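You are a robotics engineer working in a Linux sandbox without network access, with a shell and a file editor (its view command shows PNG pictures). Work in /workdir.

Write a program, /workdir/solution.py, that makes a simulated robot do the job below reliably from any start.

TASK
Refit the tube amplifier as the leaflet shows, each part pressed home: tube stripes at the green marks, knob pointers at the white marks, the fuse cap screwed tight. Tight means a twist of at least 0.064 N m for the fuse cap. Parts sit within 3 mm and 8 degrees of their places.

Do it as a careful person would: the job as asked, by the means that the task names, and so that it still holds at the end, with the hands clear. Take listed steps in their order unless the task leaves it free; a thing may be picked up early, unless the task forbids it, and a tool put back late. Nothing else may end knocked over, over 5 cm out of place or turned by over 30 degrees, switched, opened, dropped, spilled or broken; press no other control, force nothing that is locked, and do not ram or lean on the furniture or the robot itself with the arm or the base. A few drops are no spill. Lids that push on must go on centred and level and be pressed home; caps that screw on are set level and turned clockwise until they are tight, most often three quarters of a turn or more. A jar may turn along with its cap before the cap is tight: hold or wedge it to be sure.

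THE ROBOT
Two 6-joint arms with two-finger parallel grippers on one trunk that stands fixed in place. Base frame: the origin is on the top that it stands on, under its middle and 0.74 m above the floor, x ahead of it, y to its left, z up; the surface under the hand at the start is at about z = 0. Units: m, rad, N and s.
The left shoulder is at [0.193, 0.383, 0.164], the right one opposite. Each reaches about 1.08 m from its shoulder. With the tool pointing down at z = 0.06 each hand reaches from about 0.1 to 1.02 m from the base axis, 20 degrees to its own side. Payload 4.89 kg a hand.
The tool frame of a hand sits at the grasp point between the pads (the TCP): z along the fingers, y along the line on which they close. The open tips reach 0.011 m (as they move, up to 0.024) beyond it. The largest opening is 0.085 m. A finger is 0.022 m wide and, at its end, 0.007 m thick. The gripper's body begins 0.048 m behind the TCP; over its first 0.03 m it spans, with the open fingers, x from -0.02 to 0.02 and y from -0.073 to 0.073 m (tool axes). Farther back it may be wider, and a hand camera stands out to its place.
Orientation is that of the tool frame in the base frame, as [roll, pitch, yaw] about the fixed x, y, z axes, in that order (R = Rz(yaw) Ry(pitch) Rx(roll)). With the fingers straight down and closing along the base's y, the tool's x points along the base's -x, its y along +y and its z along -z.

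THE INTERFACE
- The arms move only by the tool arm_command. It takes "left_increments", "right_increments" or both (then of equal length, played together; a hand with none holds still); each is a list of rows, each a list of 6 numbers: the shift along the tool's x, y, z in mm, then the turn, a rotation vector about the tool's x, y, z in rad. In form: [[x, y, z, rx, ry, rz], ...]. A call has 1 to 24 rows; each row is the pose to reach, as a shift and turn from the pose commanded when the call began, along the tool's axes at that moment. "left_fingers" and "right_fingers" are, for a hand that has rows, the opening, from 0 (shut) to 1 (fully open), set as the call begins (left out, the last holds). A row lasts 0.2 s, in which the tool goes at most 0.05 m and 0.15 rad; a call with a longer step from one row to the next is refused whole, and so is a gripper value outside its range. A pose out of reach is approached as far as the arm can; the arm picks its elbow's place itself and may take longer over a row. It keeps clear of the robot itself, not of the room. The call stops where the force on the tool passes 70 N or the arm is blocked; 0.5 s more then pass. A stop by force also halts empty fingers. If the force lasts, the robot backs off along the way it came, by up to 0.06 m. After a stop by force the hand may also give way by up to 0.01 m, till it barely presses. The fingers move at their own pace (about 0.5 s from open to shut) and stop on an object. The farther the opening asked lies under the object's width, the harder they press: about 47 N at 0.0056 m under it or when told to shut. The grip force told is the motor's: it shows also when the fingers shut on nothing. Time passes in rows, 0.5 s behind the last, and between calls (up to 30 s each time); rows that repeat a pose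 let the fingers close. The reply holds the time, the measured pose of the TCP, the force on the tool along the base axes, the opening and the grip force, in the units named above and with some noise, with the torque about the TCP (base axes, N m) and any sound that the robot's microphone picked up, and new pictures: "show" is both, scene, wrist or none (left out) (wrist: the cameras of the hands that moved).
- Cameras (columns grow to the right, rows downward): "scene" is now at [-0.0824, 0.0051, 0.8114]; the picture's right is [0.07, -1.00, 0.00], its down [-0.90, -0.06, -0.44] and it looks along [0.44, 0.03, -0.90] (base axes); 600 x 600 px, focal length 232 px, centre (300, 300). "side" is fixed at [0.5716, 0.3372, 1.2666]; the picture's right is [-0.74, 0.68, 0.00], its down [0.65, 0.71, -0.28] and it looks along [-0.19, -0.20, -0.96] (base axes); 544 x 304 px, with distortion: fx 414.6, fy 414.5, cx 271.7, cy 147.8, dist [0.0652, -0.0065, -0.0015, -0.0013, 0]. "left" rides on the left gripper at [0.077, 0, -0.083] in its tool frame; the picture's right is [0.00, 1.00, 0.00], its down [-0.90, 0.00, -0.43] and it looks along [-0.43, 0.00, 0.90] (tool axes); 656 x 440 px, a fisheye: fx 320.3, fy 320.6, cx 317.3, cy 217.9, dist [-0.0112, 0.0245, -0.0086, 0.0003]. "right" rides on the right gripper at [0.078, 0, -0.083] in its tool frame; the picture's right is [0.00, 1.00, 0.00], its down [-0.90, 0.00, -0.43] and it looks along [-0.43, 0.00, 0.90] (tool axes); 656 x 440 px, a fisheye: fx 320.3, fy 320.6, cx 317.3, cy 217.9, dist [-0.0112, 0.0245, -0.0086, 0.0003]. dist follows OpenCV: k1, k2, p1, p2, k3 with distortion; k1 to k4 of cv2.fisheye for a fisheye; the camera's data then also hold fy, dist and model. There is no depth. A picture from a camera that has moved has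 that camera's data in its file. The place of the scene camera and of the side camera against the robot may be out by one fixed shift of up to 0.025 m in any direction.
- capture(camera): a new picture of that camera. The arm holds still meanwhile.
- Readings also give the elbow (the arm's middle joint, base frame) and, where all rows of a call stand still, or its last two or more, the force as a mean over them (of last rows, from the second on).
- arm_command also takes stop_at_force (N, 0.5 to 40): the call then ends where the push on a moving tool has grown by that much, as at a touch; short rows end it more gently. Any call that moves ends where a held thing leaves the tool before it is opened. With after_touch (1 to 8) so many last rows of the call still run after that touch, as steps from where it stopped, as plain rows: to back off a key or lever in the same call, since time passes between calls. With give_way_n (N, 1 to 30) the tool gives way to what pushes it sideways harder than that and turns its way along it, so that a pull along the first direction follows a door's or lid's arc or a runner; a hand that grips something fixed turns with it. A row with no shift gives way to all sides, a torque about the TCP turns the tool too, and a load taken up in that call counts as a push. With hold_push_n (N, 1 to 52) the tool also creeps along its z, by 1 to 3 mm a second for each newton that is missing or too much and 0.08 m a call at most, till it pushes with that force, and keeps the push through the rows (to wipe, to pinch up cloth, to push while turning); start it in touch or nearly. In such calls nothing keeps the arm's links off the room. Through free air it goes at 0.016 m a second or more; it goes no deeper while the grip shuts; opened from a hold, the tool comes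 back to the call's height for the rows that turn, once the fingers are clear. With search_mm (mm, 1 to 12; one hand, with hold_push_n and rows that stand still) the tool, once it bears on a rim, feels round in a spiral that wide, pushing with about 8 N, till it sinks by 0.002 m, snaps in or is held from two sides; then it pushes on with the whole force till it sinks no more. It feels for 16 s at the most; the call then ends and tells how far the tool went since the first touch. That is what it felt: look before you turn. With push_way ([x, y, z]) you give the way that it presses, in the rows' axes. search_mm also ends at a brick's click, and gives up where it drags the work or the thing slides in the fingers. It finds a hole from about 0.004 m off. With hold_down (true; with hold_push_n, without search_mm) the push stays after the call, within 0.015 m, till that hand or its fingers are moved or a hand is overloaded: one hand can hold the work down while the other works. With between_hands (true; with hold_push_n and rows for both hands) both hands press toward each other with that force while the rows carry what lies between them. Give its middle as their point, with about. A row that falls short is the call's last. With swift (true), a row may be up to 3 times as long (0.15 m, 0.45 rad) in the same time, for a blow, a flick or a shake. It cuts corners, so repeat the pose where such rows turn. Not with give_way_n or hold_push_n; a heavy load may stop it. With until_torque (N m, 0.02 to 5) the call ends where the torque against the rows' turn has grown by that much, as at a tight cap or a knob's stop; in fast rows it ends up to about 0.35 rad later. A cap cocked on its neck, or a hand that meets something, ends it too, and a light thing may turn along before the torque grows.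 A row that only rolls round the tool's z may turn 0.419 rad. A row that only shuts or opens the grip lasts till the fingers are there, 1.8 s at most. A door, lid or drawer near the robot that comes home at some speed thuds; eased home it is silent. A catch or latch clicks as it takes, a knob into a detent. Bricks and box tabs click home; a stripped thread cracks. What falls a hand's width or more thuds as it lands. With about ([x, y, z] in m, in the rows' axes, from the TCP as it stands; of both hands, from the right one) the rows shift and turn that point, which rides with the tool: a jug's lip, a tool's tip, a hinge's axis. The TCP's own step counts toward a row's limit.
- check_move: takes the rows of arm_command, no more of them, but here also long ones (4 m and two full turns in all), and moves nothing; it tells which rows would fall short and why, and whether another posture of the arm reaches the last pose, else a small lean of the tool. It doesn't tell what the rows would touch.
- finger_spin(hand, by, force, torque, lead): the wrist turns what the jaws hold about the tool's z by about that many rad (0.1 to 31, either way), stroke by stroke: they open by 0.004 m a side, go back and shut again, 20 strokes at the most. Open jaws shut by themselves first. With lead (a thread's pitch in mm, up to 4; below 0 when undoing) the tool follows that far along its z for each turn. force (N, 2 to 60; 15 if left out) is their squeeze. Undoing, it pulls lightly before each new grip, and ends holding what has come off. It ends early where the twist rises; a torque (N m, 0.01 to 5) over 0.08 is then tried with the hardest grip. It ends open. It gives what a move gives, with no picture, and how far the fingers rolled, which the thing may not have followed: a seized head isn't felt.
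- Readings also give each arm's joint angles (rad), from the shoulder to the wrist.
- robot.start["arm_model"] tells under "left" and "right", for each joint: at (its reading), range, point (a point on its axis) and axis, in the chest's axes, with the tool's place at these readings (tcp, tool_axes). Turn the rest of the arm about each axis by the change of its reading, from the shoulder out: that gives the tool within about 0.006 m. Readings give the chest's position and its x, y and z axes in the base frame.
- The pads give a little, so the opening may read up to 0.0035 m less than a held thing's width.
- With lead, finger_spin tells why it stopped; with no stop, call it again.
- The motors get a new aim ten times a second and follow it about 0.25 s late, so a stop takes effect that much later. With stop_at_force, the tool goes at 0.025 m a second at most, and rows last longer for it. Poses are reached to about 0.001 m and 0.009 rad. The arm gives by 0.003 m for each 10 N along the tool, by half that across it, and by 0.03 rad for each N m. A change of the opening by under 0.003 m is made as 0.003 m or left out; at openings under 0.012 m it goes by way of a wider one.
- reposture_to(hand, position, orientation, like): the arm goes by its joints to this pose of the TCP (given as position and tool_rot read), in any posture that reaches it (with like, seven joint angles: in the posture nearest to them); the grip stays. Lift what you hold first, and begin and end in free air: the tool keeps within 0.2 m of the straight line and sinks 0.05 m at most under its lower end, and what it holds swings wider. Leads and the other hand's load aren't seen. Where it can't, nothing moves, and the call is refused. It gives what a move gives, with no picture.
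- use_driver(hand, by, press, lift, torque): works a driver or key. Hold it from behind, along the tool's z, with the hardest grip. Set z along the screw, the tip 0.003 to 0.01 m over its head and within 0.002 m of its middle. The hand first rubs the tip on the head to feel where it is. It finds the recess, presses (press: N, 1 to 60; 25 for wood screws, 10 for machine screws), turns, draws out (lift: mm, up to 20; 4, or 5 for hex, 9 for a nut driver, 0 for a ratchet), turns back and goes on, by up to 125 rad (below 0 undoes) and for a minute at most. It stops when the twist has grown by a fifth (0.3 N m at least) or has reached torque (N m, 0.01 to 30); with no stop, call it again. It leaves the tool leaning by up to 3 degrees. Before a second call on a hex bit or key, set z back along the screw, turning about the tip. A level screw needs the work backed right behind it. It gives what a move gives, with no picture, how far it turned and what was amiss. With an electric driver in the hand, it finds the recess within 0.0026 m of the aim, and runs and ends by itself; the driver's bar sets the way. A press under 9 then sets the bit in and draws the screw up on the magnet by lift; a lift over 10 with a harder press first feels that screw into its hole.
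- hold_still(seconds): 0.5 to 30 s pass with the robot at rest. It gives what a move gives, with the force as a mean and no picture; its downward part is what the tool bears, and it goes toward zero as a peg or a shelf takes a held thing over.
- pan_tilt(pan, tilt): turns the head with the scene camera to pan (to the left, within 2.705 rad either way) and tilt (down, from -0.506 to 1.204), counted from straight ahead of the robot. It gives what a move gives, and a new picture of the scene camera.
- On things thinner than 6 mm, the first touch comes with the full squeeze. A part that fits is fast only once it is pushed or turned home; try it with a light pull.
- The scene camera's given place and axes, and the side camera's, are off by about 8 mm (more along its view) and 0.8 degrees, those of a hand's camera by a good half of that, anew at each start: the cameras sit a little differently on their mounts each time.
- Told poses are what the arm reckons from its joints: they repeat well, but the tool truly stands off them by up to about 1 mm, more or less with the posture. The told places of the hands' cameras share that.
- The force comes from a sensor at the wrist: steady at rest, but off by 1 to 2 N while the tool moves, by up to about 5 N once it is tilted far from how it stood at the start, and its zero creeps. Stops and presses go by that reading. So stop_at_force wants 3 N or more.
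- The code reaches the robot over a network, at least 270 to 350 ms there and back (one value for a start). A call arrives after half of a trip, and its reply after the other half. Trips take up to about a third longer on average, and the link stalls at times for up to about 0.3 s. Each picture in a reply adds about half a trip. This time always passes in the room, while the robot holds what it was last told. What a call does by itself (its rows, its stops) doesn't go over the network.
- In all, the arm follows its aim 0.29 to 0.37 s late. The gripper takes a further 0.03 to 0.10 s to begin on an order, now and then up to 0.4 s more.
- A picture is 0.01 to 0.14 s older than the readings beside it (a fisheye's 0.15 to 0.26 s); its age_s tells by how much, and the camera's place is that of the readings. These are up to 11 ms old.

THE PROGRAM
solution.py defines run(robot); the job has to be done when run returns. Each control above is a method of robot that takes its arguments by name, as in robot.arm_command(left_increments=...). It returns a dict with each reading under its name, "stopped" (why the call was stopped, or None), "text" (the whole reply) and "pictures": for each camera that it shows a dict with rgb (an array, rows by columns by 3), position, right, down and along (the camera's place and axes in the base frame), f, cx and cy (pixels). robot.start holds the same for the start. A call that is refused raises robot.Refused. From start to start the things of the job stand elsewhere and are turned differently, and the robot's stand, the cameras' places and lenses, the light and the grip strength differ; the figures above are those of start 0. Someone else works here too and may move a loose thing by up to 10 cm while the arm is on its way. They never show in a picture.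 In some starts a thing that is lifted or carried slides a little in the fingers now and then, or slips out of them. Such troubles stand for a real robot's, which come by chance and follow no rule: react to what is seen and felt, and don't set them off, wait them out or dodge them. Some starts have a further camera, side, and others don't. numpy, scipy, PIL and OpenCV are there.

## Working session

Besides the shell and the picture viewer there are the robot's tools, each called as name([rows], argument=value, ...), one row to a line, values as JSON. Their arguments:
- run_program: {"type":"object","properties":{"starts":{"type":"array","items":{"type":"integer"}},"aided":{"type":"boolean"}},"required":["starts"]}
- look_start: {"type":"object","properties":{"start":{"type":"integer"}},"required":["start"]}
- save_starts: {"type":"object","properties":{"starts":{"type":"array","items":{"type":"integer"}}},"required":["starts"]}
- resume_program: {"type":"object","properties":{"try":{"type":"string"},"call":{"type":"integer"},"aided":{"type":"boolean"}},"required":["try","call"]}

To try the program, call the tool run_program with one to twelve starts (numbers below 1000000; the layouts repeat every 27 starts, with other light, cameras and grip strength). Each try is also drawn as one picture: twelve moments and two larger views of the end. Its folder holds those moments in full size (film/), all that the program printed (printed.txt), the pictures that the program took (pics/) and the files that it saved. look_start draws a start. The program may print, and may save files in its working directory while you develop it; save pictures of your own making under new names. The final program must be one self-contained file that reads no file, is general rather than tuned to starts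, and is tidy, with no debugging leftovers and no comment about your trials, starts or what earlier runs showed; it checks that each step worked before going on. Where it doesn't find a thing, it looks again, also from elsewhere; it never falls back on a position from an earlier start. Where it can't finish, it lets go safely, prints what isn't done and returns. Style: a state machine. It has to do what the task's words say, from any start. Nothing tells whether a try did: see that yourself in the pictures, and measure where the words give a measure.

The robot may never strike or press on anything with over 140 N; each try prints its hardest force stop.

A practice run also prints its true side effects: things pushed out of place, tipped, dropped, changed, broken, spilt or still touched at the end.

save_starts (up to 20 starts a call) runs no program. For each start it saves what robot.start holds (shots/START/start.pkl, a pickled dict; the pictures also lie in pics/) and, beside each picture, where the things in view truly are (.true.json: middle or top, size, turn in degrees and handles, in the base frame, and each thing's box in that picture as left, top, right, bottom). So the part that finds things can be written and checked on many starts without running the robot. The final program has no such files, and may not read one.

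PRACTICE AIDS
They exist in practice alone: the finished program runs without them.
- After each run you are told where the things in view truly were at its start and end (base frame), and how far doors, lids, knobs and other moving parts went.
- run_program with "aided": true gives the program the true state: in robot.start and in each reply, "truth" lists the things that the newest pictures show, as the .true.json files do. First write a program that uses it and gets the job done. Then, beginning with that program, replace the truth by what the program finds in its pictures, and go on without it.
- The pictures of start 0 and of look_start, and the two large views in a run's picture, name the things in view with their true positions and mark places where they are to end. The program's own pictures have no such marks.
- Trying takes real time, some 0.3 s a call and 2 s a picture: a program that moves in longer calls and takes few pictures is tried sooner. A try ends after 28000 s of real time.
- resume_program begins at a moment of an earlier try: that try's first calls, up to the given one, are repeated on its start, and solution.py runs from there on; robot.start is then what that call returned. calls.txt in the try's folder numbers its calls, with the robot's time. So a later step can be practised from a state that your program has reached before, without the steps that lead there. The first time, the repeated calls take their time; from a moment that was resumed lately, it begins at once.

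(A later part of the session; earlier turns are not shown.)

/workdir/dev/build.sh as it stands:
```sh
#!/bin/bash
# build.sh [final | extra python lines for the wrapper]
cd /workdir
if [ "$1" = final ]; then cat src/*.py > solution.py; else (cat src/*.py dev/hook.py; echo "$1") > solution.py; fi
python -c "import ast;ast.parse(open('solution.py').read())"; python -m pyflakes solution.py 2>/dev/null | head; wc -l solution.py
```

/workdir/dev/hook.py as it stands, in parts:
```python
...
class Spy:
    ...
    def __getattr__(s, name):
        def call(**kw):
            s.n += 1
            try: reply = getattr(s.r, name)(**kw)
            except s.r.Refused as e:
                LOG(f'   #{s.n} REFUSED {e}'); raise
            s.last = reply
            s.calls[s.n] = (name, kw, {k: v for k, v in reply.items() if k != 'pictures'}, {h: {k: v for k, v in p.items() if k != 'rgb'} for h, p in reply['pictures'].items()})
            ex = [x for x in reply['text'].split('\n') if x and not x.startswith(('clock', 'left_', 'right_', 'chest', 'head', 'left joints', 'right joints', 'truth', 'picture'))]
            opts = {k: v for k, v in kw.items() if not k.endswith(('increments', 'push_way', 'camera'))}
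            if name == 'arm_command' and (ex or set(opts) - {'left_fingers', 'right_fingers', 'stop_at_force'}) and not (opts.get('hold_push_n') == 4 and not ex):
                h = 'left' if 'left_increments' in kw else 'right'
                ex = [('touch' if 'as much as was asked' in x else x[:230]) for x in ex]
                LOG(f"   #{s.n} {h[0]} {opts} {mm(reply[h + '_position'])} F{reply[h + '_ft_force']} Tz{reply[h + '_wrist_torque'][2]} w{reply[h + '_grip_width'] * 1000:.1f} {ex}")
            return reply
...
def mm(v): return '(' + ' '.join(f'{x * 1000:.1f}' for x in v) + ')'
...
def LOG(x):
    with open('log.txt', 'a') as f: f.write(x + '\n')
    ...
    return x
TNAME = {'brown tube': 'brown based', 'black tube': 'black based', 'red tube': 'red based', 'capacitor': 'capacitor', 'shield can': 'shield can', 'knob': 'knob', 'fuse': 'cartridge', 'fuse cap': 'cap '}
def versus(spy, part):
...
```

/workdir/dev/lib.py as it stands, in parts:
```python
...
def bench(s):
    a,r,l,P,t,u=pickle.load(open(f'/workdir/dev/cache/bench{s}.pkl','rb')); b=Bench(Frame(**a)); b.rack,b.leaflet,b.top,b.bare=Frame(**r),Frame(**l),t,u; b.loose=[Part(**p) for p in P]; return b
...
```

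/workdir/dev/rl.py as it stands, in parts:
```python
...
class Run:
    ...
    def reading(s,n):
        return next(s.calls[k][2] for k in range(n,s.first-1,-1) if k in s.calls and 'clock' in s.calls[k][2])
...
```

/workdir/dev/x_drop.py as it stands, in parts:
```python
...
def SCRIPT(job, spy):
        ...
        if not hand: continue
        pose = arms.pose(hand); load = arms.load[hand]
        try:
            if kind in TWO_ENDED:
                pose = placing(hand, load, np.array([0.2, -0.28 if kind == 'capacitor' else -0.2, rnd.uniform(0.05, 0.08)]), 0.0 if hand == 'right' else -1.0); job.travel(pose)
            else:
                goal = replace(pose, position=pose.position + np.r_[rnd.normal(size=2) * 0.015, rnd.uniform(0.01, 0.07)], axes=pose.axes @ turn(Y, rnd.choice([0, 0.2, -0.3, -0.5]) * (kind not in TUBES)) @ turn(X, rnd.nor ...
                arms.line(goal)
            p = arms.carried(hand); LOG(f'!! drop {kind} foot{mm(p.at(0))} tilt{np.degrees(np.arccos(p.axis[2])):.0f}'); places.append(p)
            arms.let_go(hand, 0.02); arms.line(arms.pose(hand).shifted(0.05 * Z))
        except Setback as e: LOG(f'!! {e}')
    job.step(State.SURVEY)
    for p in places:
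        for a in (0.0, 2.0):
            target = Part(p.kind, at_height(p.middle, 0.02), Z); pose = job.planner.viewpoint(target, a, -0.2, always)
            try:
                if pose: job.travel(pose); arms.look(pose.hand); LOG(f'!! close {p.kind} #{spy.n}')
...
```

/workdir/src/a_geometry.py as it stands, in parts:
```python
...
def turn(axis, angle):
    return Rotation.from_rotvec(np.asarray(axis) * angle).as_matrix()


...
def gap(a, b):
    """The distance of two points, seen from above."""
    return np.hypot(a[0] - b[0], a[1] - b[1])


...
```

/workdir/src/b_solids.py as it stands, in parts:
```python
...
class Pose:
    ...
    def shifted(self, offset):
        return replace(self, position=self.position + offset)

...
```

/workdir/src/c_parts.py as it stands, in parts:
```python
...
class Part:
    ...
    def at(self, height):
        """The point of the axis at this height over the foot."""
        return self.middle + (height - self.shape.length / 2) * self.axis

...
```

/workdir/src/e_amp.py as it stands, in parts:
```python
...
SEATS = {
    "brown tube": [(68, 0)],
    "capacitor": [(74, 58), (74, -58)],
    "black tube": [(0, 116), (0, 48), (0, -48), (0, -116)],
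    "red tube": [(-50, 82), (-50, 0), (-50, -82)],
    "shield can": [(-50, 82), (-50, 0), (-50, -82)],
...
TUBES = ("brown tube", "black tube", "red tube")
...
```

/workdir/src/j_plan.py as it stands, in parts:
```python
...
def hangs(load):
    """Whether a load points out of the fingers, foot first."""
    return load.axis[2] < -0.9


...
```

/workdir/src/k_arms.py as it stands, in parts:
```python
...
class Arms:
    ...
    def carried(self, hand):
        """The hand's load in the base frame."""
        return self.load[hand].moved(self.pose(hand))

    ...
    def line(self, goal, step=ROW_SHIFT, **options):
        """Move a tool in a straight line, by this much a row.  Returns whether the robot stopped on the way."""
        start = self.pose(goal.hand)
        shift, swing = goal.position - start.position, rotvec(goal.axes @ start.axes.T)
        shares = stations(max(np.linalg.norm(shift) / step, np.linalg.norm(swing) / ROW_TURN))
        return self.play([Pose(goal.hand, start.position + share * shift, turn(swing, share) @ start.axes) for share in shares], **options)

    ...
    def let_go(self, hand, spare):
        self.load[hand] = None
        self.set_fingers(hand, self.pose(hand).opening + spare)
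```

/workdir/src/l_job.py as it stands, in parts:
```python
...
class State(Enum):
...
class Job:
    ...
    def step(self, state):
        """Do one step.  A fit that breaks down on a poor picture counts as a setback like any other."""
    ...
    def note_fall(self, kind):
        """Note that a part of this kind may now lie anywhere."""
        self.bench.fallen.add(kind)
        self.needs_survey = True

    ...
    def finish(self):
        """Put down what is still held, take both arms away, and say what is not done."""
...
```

```bash
cd /workdir/dev && cat > x_rec.py <<'E'
def order(*kinds):
    old = dict(SEATS); SEATS.clear(); SEATS.update({k: old[k] for k in kinds + tuple(old)})
def SCRIPT(job, spy):
    rnd = np.random.default_rng(int(abs(spy.start['pictures']['left']['rgb'].sum()) % 1000) + 1); arms, bench = job.arms, job.bench
    state = job.step(State.SURVEY)
    tube = min((p for p in bench.loose if p.kind in TUBES[1:] and p.is_upright), key=lambda p: gap(p.middle, bench.rack.origin)).kind
    for kind in ['knob'] * 3 + ['fuse cap', 'fuse', tube]:
        order(kind); parts = [p for p in bench.loose if p.kind == kind]
        job.part = max(parts, key=lambda p: p.is_upright - gap(p.middle, bench.rack.origin)); state = State.PICK
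        for _ in range(12):
            state = job.step(state)
            if state is State.CHOOSE or (state is State.ASSESS and job.holder and hangs(arms.load[job.holder])): break
        hand = job.holder
        if not hand: continue
        pose = arms.pose(hand)
        try:
            goal = replace(pose, position=pose.position + np.r_[rnd.normal(size=2) * 0.015, rnd.uniform(0.03, 0.06)], axes=pose.axes @ turn(Y, -0.5 * (kind not in TUBES)) @ turn(X, rnd.normal() * 0.15))
            arms.line(goal)
        except Setback as e: LOG(f'!! {e}')
        try:
            p = arms.carried(hand); LOG(f'!! drop {kind} foot{mm(p.at(0))} tilt{np.degrees(np.arccos(p.axis[2])):.0f}')
            arms.let_go(hand, 0.02); job.note_fall(kind); arms.line(arms.pose(hand).shifted(0.03 * Z))
        except Setback as e: LOG(f'!! {e}')
    known = [p.middle for p in bench.loose if p.kind == tube]
    job.step(State.SURVEY); job.steps = 0
    job.part = max((p for p in bench.loose if p.kind == tube), key=lambda p: min(gap(p.middle, q) for q in known)); state = State.INSPECT
    while state is not State.FINISH and not bench.fitted and job.steps < 60: job.steps += 1; state = job.step(state)
    for kind in ('fuse', 'fuse cap', 'knob'):
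        order(kind); job.steps = 0; state = State.CHOOSE
        if job.holder: job.step(State.SET_DOWN)
        while state is not State.FINISH and job.kind == kind and job.steps < 70: job.steps += 1; state = job.step(state)
    job.finish()
E
cd .. && dev/build.sh "$(cat dev/x_rec.py)" && grep -n "snapshot" -A4 dev/hook.py | head -12
```

```text
2540 solution.py
48:def snapshot(job):
49-    b = job.bench
50-    return plain(dict(bench={k: v for k, v in b.__dict__.items()}, load=job.arms.load, cameras=job.arms.cameras, out=job.planner.avoided,
51-                      index=next((k for k, p in enumerate(b.loose) if p is job.part), None),
52-                      job={k: v for k, v in job.__dict__.items() if k not in ('arms', 'bench', 'planner', 'views') and not callable(v)}))
--
67:        snaps.append((spy.n, state.name, snapshot(job)))
68-        LOG(f"#{spy.n} t{job.arms.reading['clock']:.0f} cpu{time.process_time():.0f} {state.name} {job.kind} {len(job.bench.fitted)}" + (f' {mm(job.part.middle)}' if state.name == 'INSPECT' else ''))
69-        out = step(state)
70-        if state.name == 'SURVEY': LOG(f"   missing {[(k, job.bench.missing(k)) for k in SEATS if job.bench.missing(k)]} mem{resource.getrusage(0).ru_maxrss // 1024}")
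71-        if state.name in ('ENTER', 'PRESS') and job.holder: LOG(f'   depth {job.depth() * 1000:.1f}')
```

run_program(starts=[41,50,53,47], aided=true)

```text
start 41: the program ran to its end; ended at 2407 s after 852 calls; force stops 0; side effects: none; picture: runs/022_start41/film.png
truly, at the start (base frame, m): brown based tube middle [0.495, 0.414, 0.02], turned -23.0 degrees; blue capacitor middle [0.39, -0.417, 0.015], turned -170.0 degrees; blue capacitor middle [0.453, -0.181, 0.015], turned -7.0 degrees; black based tube middle [0.386, 0.511, 0.015], turned 97.0 degrees; black based tube middle [0.521, 0.198, 0.015], turned -36.0 degrees; black based tube middle [0.306, 0.396, 0.055], turned -57.0 degrees; black based tube middle [0.243, 0.465, 0.055], turned -107.0 degrees; red based tube middle [0.308, 0.462, 0.042], turned -67.0 degrees; shield can middle [0.629, -0.231, 0.019], turned 131.0 degrees; red based tube middle [0.26, 0.255, 0.014], turned 81.0 degrees; shield can middle [0.532, -0.353, 0.019], turned 147.0 degrees; red based tube middle [0.24, 0.399, 0.042], turned -84.0 degrees; shield can middle [0.196, -0.382, 0.019], turned -134.0 degrees; pointer knob middle [0.136, -0.168, 0.01], turned 36.0 degrees; pointer knob middle [0.256, -0.215, 0.01], turned -78.0 degrees; pointer knob middle [0.169, -0.277, 0.01], turned 114.0 degrees
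truly, at the end (base frame, m): cartridge fuse middle [0.226, 0.314, 0.023], turned -90.0 degrees; brown based tube middle [0.495, 0.414, 0.02], turned -23.0 degrees; blue capacitor middle [0.39, -0.417, 0.015], turned -170.0 degrees; blue capacitor middle [0.453, -0.181, 0.015], turned -7.0 degrees; black based tube middle [0.386, 0.511, 0.015], turned 97.0 degrees; black based tube middle [0.354, 0.166, 0.106], turned -87.0 degrees; black based tube middle [0.256, 0.408, 0.036], turned -139.0 degrees; black based tube middle [0.281, 0.444, 0.036], turned -118.0 degrees; red based tube middle [0.305, 0.464, 0.042], turned -61.0 degrees; shield can middle [0.629, -0.231, 0.019], turned 131.0 degrees; red based tube middle [0.26, 0.255, 0.014], turned 81.0 degrees; shield can middle [0.532, -0.353, 0.019], turned 147.0 degrees; red based tube middle [0.339, 0.258, 0.014], turned -119.0 degrees; shield can middle [0.196, -0.382, 0.019], turned -134.0 degrees; pointer knob middle [0.256, 0.091, 0.069], turned -88.0 degrees; pointer knob middle [0.256, 0.174, 0.069], turned -90.0 degrees

start 50: the program ran to its end; ended at 3784 s after 1215 calls; force stops 0; side effects: none; picture: runs/022_start50/film.png
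truly, at the start (base frame, m): cartridge fuse middle [0.284, 0.249, 0.02], turned -90.0 degrees; brown based tube middle [0.416, 0.315, 0.065], turned -70.0 degrees; blue capacitor middle [0.326, -0.226, 0.015], turned 122.0 degrees; blue capacitor middle [0.486, -0.363, 0.015], turned -170.0 degrees; black based tube middle [0.549, 0.312, 0.015], turned 0.0 degrees; black based tube middle [0.416, 0.249, 0.055], turned -78.0 degrees; black based tube middle [0.35, 0.315, 0.055], turned -55.0 degrees; black based tube middle [0.261, 0.459, 0.015], turned -105.0 degrees; red based tube middle [0.35, 0.381, 0.042], turned -65.0 degrees; shield can middle [0.556, -0.442, 0.019], turned -166.0 degrees; red based tube middle [0.348, 0.195, 0.014], turned -103.0 degrees; shield can middle [0.504, -0.171, 0.019], turned 90.0 degrees; red based tube middle [0.14, 0.251, 0.014], turned -29.0 degrees; shield can middle [0.391, -0.32, 0.019], turned 95.0 degrees; pointer knob middle [0.049, -0.186, 0.01], turned -1.0 degrees; pointer knob middle [0.148, -0.228, 0.01], turned -66.0 degrees
truly, at the end (base frame, m): cartridge fuse middle [0.302, 0.222, 0.023], turned 88.0 degrees; brown based tube middle [0.416, 0.315, 0.065], turned -70.0 degrees; blue capacitor middle [0.326, -0.226, 0.015], turned 122.0 degrees; blue capacitor middle [0.486, -0.363, 0.015], turned -170.0 degrees; black based tube middle [0.354, 0.116, 0.106], turned -90.0 degrees; black based tube middle [0.172, 0.249, 0.015], turned 16.0 degrees; black based tube middle [0.346, 0.29, 0.035], turned -4.0 degrees; black based tube middle [0.261, 0.459, 0.015], turned -105.0 degrees; red based tube middle [0.35, 0.381, 0.042], turned -65.0 degrees; shield can middle [0.556, -0.442, 0.019], turned -166.0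 degrees; red based tube middle [0.348, 0.195, 0.014], turned -103.0 degrees; shield can middle [0.504, -0.171, 0.019], turned 90.0 degrees; red based tube middle [0.133, 0.251, 0.014], turned -179.0 degrees; shield can middle [0.391, -0.32, 0.019], turned 95.0 degrees; pointer knob middle [0.256, -0.041, 0.069], turned -90.0 degrees; pointer knob middle [0.256, 0.041, 0.069], turned -90.0 degrees

start 53: the program ran to its end; ended at 2778 s after 919 calls; force stops 0; side effects: none; picture: runs/022_start53/film.png
truly, at the start (base frame, m): cartridge fuse middle [0.199, 0.363, 0.02], turned -109.0 degrees; brown based tube middle [0.423, 0.372, 0.021], turned -63.0 degrees; blue capacitor middle [0.529, -0.087, 0.015], turned -9.0 degrees; blue capacitor middle [0.618, -0.236, 0.015], turned -170.0 degrees; black based tube middle [0.366, 0.445, 0.055], turned -139.0 degrees; black based tube middle [0.512, 0.268, 0.015], turned 165.0 degrees; black based tube middle [0.282, 0.404, 0.055], turned -74.0 degrees; black based tube middle [0.241, 0.488, 0.055], turned -124.0 degrees; red based tube middle [0.304, 0.466, 0.042], turned -84.0 degrees; shield can middle [0.162, -0.038, 0.019], turned 95.0 degrees; red based tube middle [0.371, 0.245, 0.014], turned 54.0 degrees; shield can middle [0.477, -0.201, 0.019], turned 6.0 degrees; red based tube middle [0.22, 0.425, 0.042], turned -101.0 degrees; shield can middle [0.517, -0.285, 0.019], turned 174.0 degrees; pointer knob middle [0.293, -0.282, 0.01], turned -145.0 degrees; pointer knob middle [0.099, -0.176, 0.01], turned 21.0 degrees
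truly, at the end (base frame, m): cartridge fuse middle [0.253, 0.303, 0.003], turned 80.0 degrees; brown based tube middle [0.423, 0.372, 0.021], turned -63.0 degrees; blue capacitor middle [0.324, -0.246, 0.015], turned -89.0 degrees; blue capacitor middle [0.684, -0.338, 0.015], turned 90.0 degrees; black based tube middle [0.366, 0.445, 0.055], turned -139.0 degrees; black based tube middle [0.512, 0.268, 0.015], turned 165.0 degrees; black based tube middle [0.207, 0.385, 0.035], turned -64.0 degrees; black based tube middle [0.354, 0.166, 0.106], turned -84.0 degrees; red based tube middle [0.304, 0.466, 0.042], turned -84.0 degrees; shield can middle [0.162, -0.038, 0.019], turned 95.0 degrees; red based tube middle [0.371, 0.245, 0.014], turned 54.0 degrees; shield can middle [0.477, -0.201, 0.019], turned 6.0 degrees; red based tube middle [0.22, 0.425, 0.042], turned -101.0 degrees; shield can middle [0.52, -0.283, 0.019], turned 172.0 degrees; pointer knob middle [0.256, 0.174, 0.069], turned -91.0 degrees; pointer knob middle [0.256, 0.091, 0.069], turned -92.0 degrees

start 47: the program ran to its end; ended at 2738 s after 936 calls; force stops 0; side effects: none; picture: runs/022_start47/film.png
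truly, at the start (base frame, m): cartridge fuse middle [0.341, 0.174, 0.02], turned -84.0 degrees; brown based tube middle [0.466, 0.253, 0.065], turned -64.0 degrees; blue capacitor middle [0.478, -0.515, 0.015], turned 6.0 degrees; blue capacitor middle [0.089, -0.285, 0.015], turned 0.0 degrees; black based tube middle [0.46, 0.319, 0.055], turned -114.0 degrees; black based tube middle [0.473, 0.187, 0.055], turned -72.0 degrees; black based tube middle [0.401, 0.247, 0.055], turned -49.0 degrees; black based tube middle [0.213, 0.364, 0.015], turned -28.0 degrees; red based tube middle [0.318, 0.415, 0.014], turned -104.0 degrees; shield can middle [0.054, -0.165, 0.019], turned -130.0 degrees; red based tube middle [0.407, 0.181, 0.042], turned -119.0 degrees; shield can middle [0.274, -0.284, 0.019], turned 168.0 degrees; red based tube middle [0.13, 0.093, 0.014], turned -92.0 degrees; shield can middle [0.453, -0.383, 0.019], turned -68.0 degrees; pointer knob middle [0.195, -0.24, 0.01], turned -109.0 degrees; pointer knob middle [0.19, -0.366, 0.01], turned -107.0 degrees
truly, at the end (base frame, m): cartridge fuse middle [0.339, 0.201, 0.023], turned -92.0 degrees; brown based tube middle [0.466, 0.253, 0.065], turned -65.0 degrees; blue capacitor middle [0.478, -0.515, 0.015], turned 6.0 degrees; blue capacitor middle [0.089, -0.285, 0.015], turned 0.0 degrees; black based tube middle [0.354, 0.066, 0.106], turned -90.0 degrees; black based tube middle [0.472, 0.188, 0.055], turned -73.0 degrees; black based tube middle [0.422, 0.295, 0.035], turned -13.0 degrees; black based tube middle [0.213, 0.364, 0.015], turned -28.0 degrees; red based tube middle [0.318, 0.415, 0.014], turned -104.0 degrees; shield can middle [0.054, -0.165, 0.019], turned -130.0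 degrees; red based tube middle [0.407, 0.181, 0.042], turned -120.0 degrees; shield can middle [0.359, -0.325, 0.02], turned -103.0 degrees; red based tube middle [0.13, 0.093, 0.014], turned -92.0 degrees; shield can middle [0.453, -0.383, 0.019], turned -68.0 degrees; pointer knob middle [0.374, -0.236, 0.013], turned 161.0 degrees; pointer knob middle [0.135, -0.325, 0.013], turned -174.0 degrees
```

```bash
cd /workdir; for s in 41 50; do echo "== $s"; awk '/drop (red|black)/{p=1} p' runs/022_start$s/log.txt | grep -E "^#|!!|missing" | grep -v -E "CHOOSE|RECOVER" | awk '{ if ($0 ~ /^#/) printf "%s %s %s; ", $1, $4, ($4=="INSPECT"? $(NF-2) $(NF-1) $NF:""); else print "\n   " $0 }' | cut -c1-700; done
```

```text
== 41

   !! drop black tube foot(300.6 372.2 86.7) tilt11
#119 SURVEY ; 
      missing [('red tube', 2)] mem587
#174 INSPECT (241.1399.854.6); 
   !! Setback: the left arm fell short of [0.253 0.411 0.171].
#180 INSPECT (520.4199.115.3); #186 PICK ; #194 ASSESS ; #194 PASS_OVER ; #205 ASSESS ; #206 PASS_OVER ; #217 ASSESS ; #217 PASS_OVER ; #226 ASSESS ; #227 PASS_OVER ; #238 ASSESS ; #238 PASS_OVER ; #246 ASSESS ; #247 ALIGN ; #254 ENTER ; #256 PRESS ; #257 RELEASE ; #259 INSPECT (260.3420.123.0); #267 PICK ; #267 NUDGE ; #267 INSPECT (282.8443.435.2); #274 PICK ; 
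   !! Setback: the left hand touched something on its way.
#276 INSPECT (265.0427.223.0); #282 PICK ; #282 NUDGE ; #282 INSPECT (283.7444.435.5); #290 PICK ; 
   !! Setback: the left hand touched something on its way.
#292 INSPECT (268.8427.523.0); #299 PICK ; #299 NUDGE ; #299 INSPECT (283.8444.135.5); #307 PICK ; 
   !! Setback: the left hand touched something on its way.
#309 INSPECT (268.0427.723.0); #316 PICK ; #316 NUDGE ; #316 INSPECT (283.4444.335.6); #324 PICK ; 
   !! Setback: the left hand touched something on its way.
#326 INSPECT (268.4427.423.0); #333 PICK ; #333 NUDGE ; #333 INSPECT (283.8444.435.7); #340 PICK ; 
   !! Setback: the left hand touched something on its way.
#342 INSPECT (271.3430.823.0); #349 PICK ; #349 NUDGE ; #349 INSPECT (283.7444.235.6); #356 PICK ; 
   !! Setback: the left hand touched something on its way.
#358 INSPECT (272.0427.923.0); #365 PICK ; #365 NUDGE ; #365 INSPECT (283.7444.335.6); #373 PICK ; 
   !! Setback: the left hand touched something on its way.
#375 INSPECT (267.8427.723.0); #381 PICK ; #381 NUDGE ; #381 INSPECT (283.7444.235.6); #388 PICK ; 
   !! Setback: the left hand touched something on its way.
#390 INSPECT (269.5426.823.0); #396 PICK ; #396 NUDGE ; #396 INSPECT (283.6444.135.6); #403 PICK ; 
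   !! Setback: the left hand touched something on its way.
#408 SURVEY ; 
      missing [('red tube', 1)] mem587
#462 INSPECT (270.8382.233.2); #464 PICK ; #466 PICK ; #469 INSPECT (272.1388.929.7); #474 PICK ; #474 NUDGE ; #474 INSPECT (237.0399.341.6); #481 PICK ; #491 ASSESS ; #492 SET_DOWN ; #497 INSPECT (271.9385.829.6); #505 PICK ; #505 NUDGE ; #505 INSPECT (235.7333.741.6); #508 SURVEY ; 
      missing [('fuse cap', 1), ('red tube', 1)] mem587
#565 SURVEY ; 
      missing [('fuse cap', 1), ('red tube', 1)] mem587
#621 SURVEY ; 
      missing [] mem587
#678 INSPECT (292.9-234.79.5); #682 INSPECT (214.6-164.29.5); #684 INSPECT (299.3-234.813.2); #689 PICK ; #698 ASSESS ; #698 SET_DOWN ; #704 INSPECT (349.0-220.09.5); #710 PICK ; #715 ASSESS ; #716 ALIGN ; #722 ENTER ; #724 PRESS ; #725 RELEASE ; #727 INSPECT (185.7-253.29.5); #733 PICK ; #738 ASSESS ; #739 ALIGN ; #744 ENTER ; #746 PRESS ; #747 RELEASE ; #749 INSPECT (168.4-278.99.5); #753 PICK ; #759 ASSESS ; #760 ALIGN ; #766 ENTER ; #768 PRESS ; #769 TAMP ; #776 INSPECT (215.9-162.412.8); #783 PICK ; #791 ASSESS ; #791 SET_DOWN ; #796 INSPECT (229.0-220.09.5); #801 INSPECT (204.3-224.813.1); #806 PICK ; #814 ASSESS ; #814 SET_DOWN ; #819 INSPECT (229.0-220.09.5); #824 PICK ; #832 ASSESS 
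   !! Not fitted: fuse cap, fuse, black tube, black tube, black tube, brown tube, capacitor, capacitor, red tube, red tube, red tube, shield can, shield can, shield can.
== 50

   !! drop black tube foot(342.9 354.3 99.7) tilt7
#113 SURVEY ; 
      missing [('red tube', 1)] mem582
#170 INSPECT (346.7313.454.6); #177 PICK ; #180 PICK ; 
   !! Setback: the left hand did not get hold of the black tube.
#187 SURVEY ; 
      missing [] mem582
#242 INSPECT (549.2312.715.3); #249 PICK ; #254 ASSESS ; #254 PASS_OVER ; #265 ASSESS ; #266 PASS_OVER ; #277 ASSESS ; #277 PASS_OVER ; #285 ASSESS ; #286 ALIGN ; #292 ENTER ; #294 PRESS ; #295 RELEASE ; #297 INSPECT (340.6292.923.0); #302 SURVEY ; 
      missing [] mem582
#360 INSPECT (338.2272.123.1); #368 PICK ; #368 NUDGE ; #368 INSPECT (350.0311.454.6); #376 PICK ; 
   !! Setback: the left hand did not get hold of the black tube.
#383 SURVEY ; 
      missing [('black tube', 1)] mem582
#440 INSPECT (338.7263.923.1); #446 PICK ; #446 NUDGE ; #446 INSPECT (414.9250.954.6); #449 PICK ; #455 ASSESS ; #456 SET_DOWN ; #461 INSPECT (344.4283.223.0); #467 PICK ; #467 NUDGE ; #467 INSPECT (283.9249.054.6); #470 SURVEY ; 
      missing [('black tube', 1)] mem582
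#527 INSPECT (155.9-364.313.2); #531 PICK ; #531 NUDGE ; #531 INSPECT (229.1-410.09.5); #536 PICK ; #544 ASSESS ; #545 SET_DOWN ; #549 INSPECT (155.5-364.013.2); #551 PICK ; #551 NUDGE ; 
   !! There is no way to grip the fuse cap.
#551 SURVEY ; 
      missing [] mem582
#610 INSPECT (156.1-364.913.2); #614 PICK ; #614 NUDGE ; 
   !! There is no way to grip the fuse cap.
#614 SURVEY ; 
      missing [] mem601
#673 INSPECT (156.1-364.413.2); #677 PICK ; #677 NUDGE ; 
   !! There is no way to grip the fuse cap.
#677 SURVEY ; 
      missing [('red tube', 1)] mem601
#736 INSPECT (223.3-165.19.5); #740 INSPECT (36.2-228.89.5); 
   !! Setback: the left arm fell short of [ 0.028 -0.229  0.089].
#741 INSPECT (36.2-228.89.5); #743 PICK ; #750 ASSESS ; #750 SET_DOWN ; #755 INSPECT (181.0-292.09.5); #757 INSPECT (261.4-205.79.5); #760 INSPECT (323.3-487.09.5); #763 PICK ; #768 ASSESS ; #769 ALIGN ; #774 ENTER ; #776 PRESS ; #777 RELEASE ; #779 INSPECT (261.6-202.012.8); #785 PICK ; #794 ASSESS ; #794 SET_DOWN ; #798 INSPECT (253.0-388.09.5); #803 SURVEY ; 
      missing [] mem601
#856 INSPECT (223.3-165.29.5); #860 INSPECT (252.8-328.69.5); #862 PICK ; #867 ASSESS ; #867 SET_DOWN ; #872 INSPECT (171.5-293.49.5); #874 INSPECT (277.0-436.09.5); #876 INSPECT (278.5-435.013.0); #881 PICK ; #889 ASSESS ; #889 SET_DOWN ; #895 INSPECT (253.0-484.09.5); #900 PICK ; #905 ASSESS ; #906 ALIGN ; #911 ENTER ; #913 PRESS ; #914 TAMP ; #921 INSPECT (171.8-290.313.0); #928 PICK ; #928 NUDGE ; #935 INSPECT (167.9-210.013.1); #944 PICK ; #952 ASSESS ; #952 SET_DOWN ; #957 INSPECT (181.0-244.09.5); #959 INSPECT (156.6-245.712.9); #970 PICK ; #976 ASSESS ; #976 SET_DOWN ; #981 INSPECT (181.0-244.09.5); #983 PICK ; #988 ASSESS ; #989 ALIGN ; #994 ENTER ; #996 PRESS ; #997 TAMP ; #1004 IN
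   !! Setback: the left hand touched something on its way.
#1018 INSPECT (221.6-165.212.8); #1026 PICK ; #1026 NUDGE ; 
   !! Setback: the left hand touched something on its way.
#1033 INSPECT (221.6-164.912.8); #1041 PICK ; #1041 NUDGE ; 
   !! Setback: the left hand touched something on its way.
#1048 INSPECT (221.3-164.812.8); #1056 PICK ; #1056 NUDGE ; 
   !! Setback: the left hand touched something on its way.
#1063 INSPECT (221.5-164.912.8); #1071 PICK ; #1071 NUDGE ; 
   !! Setback: the left hand touched something on its way.
#1078 INSPECT (221.5-165.112.8); #1086 PICK ; #1086 NUDGE ; 
   !! Setback: the left hand touched something on its way.
#1093 INSPECT (221.3-164.912.8); #1101 PICK ; #1101 NUDGE ; 
   !! Setback: the left hand touched something on its way.
#1108 INSPECT (221.5-165.012.8); #1116 PICK ; #1116 NUDGE ; 
   !! Setback: the left hand touched something on its way.
#1123 INSPECT (221.1-165.112.8); #1131 PICK ; #1131 NUDGE ; 
   !! Setback: the left hand touched something on its way.
#1138 INSPECT (221.5-164.812.8); #1146 PICK ; #1146 NUDGE ; 
   !! Setback: the left hand touched something on its way.
#1153 INSPECT (221.8-165.112.8); #1161 PICK ; #1161 NUDGE ; 
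   !! Setback: the left hand touched something on its way.
#1168 INSPECT (221.4-164.912.8); #1176 PICK ; #1176 NUDGE ; 
   !! Setback: the left hand touched something on its way.
#1183 INSPECT (221.4-164.912.8); #1191 PICK ; #1191 NUDGE ; 
   !! Setback: the left hand touched something on its way.
#1198 INSPECT (221.3-164.812.8); #1206 PICK ; #1206 NUDGE ; 
   !! Setback: the left hand touched something on its way.

   !! Not fitted: knob, fuse cap, fuse, black tube, black tube, black tube, brown tube, capacitor, capacitor, red tube, red tube, red tube, shield can, shield can, shield can.
```

```bash
cd /workdir/dev; export OMP_NUM_THREADS=1; python - <<'E'
from rl import *
for name in ('022_start50','022_start41','020_start53','020_start41'):
    R=Run(name); n=len(R.caps); F=R.files[-n:]; t=[os.path.getmtime(f) for f in F]; c=[R.reading(k)['clock'] for k in R.caps]
    print(name,len(F),'pics; log',time.strftime('%H:%M',time.gmtime(os.path.getmtime(R.dir+'/log.txt'))),'sol',time.strftime('%H:%M',time.gmtime(os.path.getmtime(R.dir+'/solution.py'))),[(time.strftime('%H:%M',time.gmtime(t[i])),int(c[i]),R.caps[i]) for i in np.linspace(0,n-1,9).astype(int)])
E
for r in ../runs/02[012]*; do echo $r $(date -r $r/solution.py +%H:%M) $(date -r $r/log.txt +%H:%M) $(date -r $r/film.png +%H:%M) $(grep -o "^#[0-9]* t[0-9]* cpu[0-9]*" $r/log.txt | tail -1); done; nproc; uptime
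```

```text
022_start50 355 pics; log 13:09 sol 09:26 [('00:00', 4, 3), ('00:00', 398, 151), ('00:00', 736, 266), ('00:00', 1079, 398), ('00:00', 1391, 516), ('00:00', 1777, 638), ('00:00', 2170, 757), ('00:00', 2646, 902), ('00:00', 3746, 1206)]
022_start41 253 pics; log 11:51 sol 09:26 [('00:00', 8, 4), ('00:00', 323, 122), ('00:00', 581, 211), ('00:00', 920, 340), ('00:00', 1190, 442), ('00:00', 1460, 530), ('00:00', 1646, 606), ('00:00', 1836, 678), ('00:00', 2378, 839)]
020_start53 453 pics; log 06:42 sol 02:46 [('00:00', 4, 3), ('00:00', 522, 199), ('00:00', 1112, 425), ('00:00', 2296, 920), ('00:00', 2625, 1053), ('00:00', 2944, 1185), ('00:00', 3290, 1322), ('00:00', 3609, 1454), ('00:00', 3916, 1587)]
020_start41 170 pics; log 05:16 sol 02:46 [('00:00', 8, 4), ('00:00', 113, 54), ('00:00', 366, 144), ('00:00', 627, 233), ('00:00', 847, 319), ('00:00', 1118, 411), ('00:00', 1343, 500), ('00:00', 1627, 608), ('00:00', 2370, 901)]
../runs/020_start35 02:46 05:05 00:00 #846 t2131 cpu329
../runs/020_start37 02:46 05:05 00:00 #844 t2301 cpu427
../runs/020_start41 02:46 05:16 00:00 #911 t2392 cpu339
../runs/020_start42 02:46 05:20 00:00 #906 t2372 cpu348
../runs/020_start47 02:46 05:19 00:00 #959 t2619 cpu471
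../runs/020_start50 02:46 05:10 00:00 #873 t2276 cpu347
../runs/020_start52 02:46 05:06 00:00 #787 t2214 cpu421
../runs/020_start53 02:46 06:42 00:00 #1531 t3781 cpu461
../runs/021_start41 07:06 07:53 00:00 #208 t550 cpu68
../runs/021_start47 07:06 08:18 00:00 #367 t861 cpu68
../runs/021_start50 07:06 07:53 00:00 #188 t486 cpu66
../runs/021_start53 07:06 08:11 00:00 #319 t796 cpu99
../runs/022_start41 09:26 11:51 00:00 #843 t2386 cpu611
../runs/022_start47 09:26 12:10 00:00 #877 t2574 cpu745
../runs/022_start50 09:26 13:09 00:00 #1212 t3773 cpu988
../runs/022_start53 09:26 12:14 00:00 #861 t2592 cpu675
1
 13:13:23 up 10:45,  0 users,  load average: 0.00, 0.01, 0.00
```

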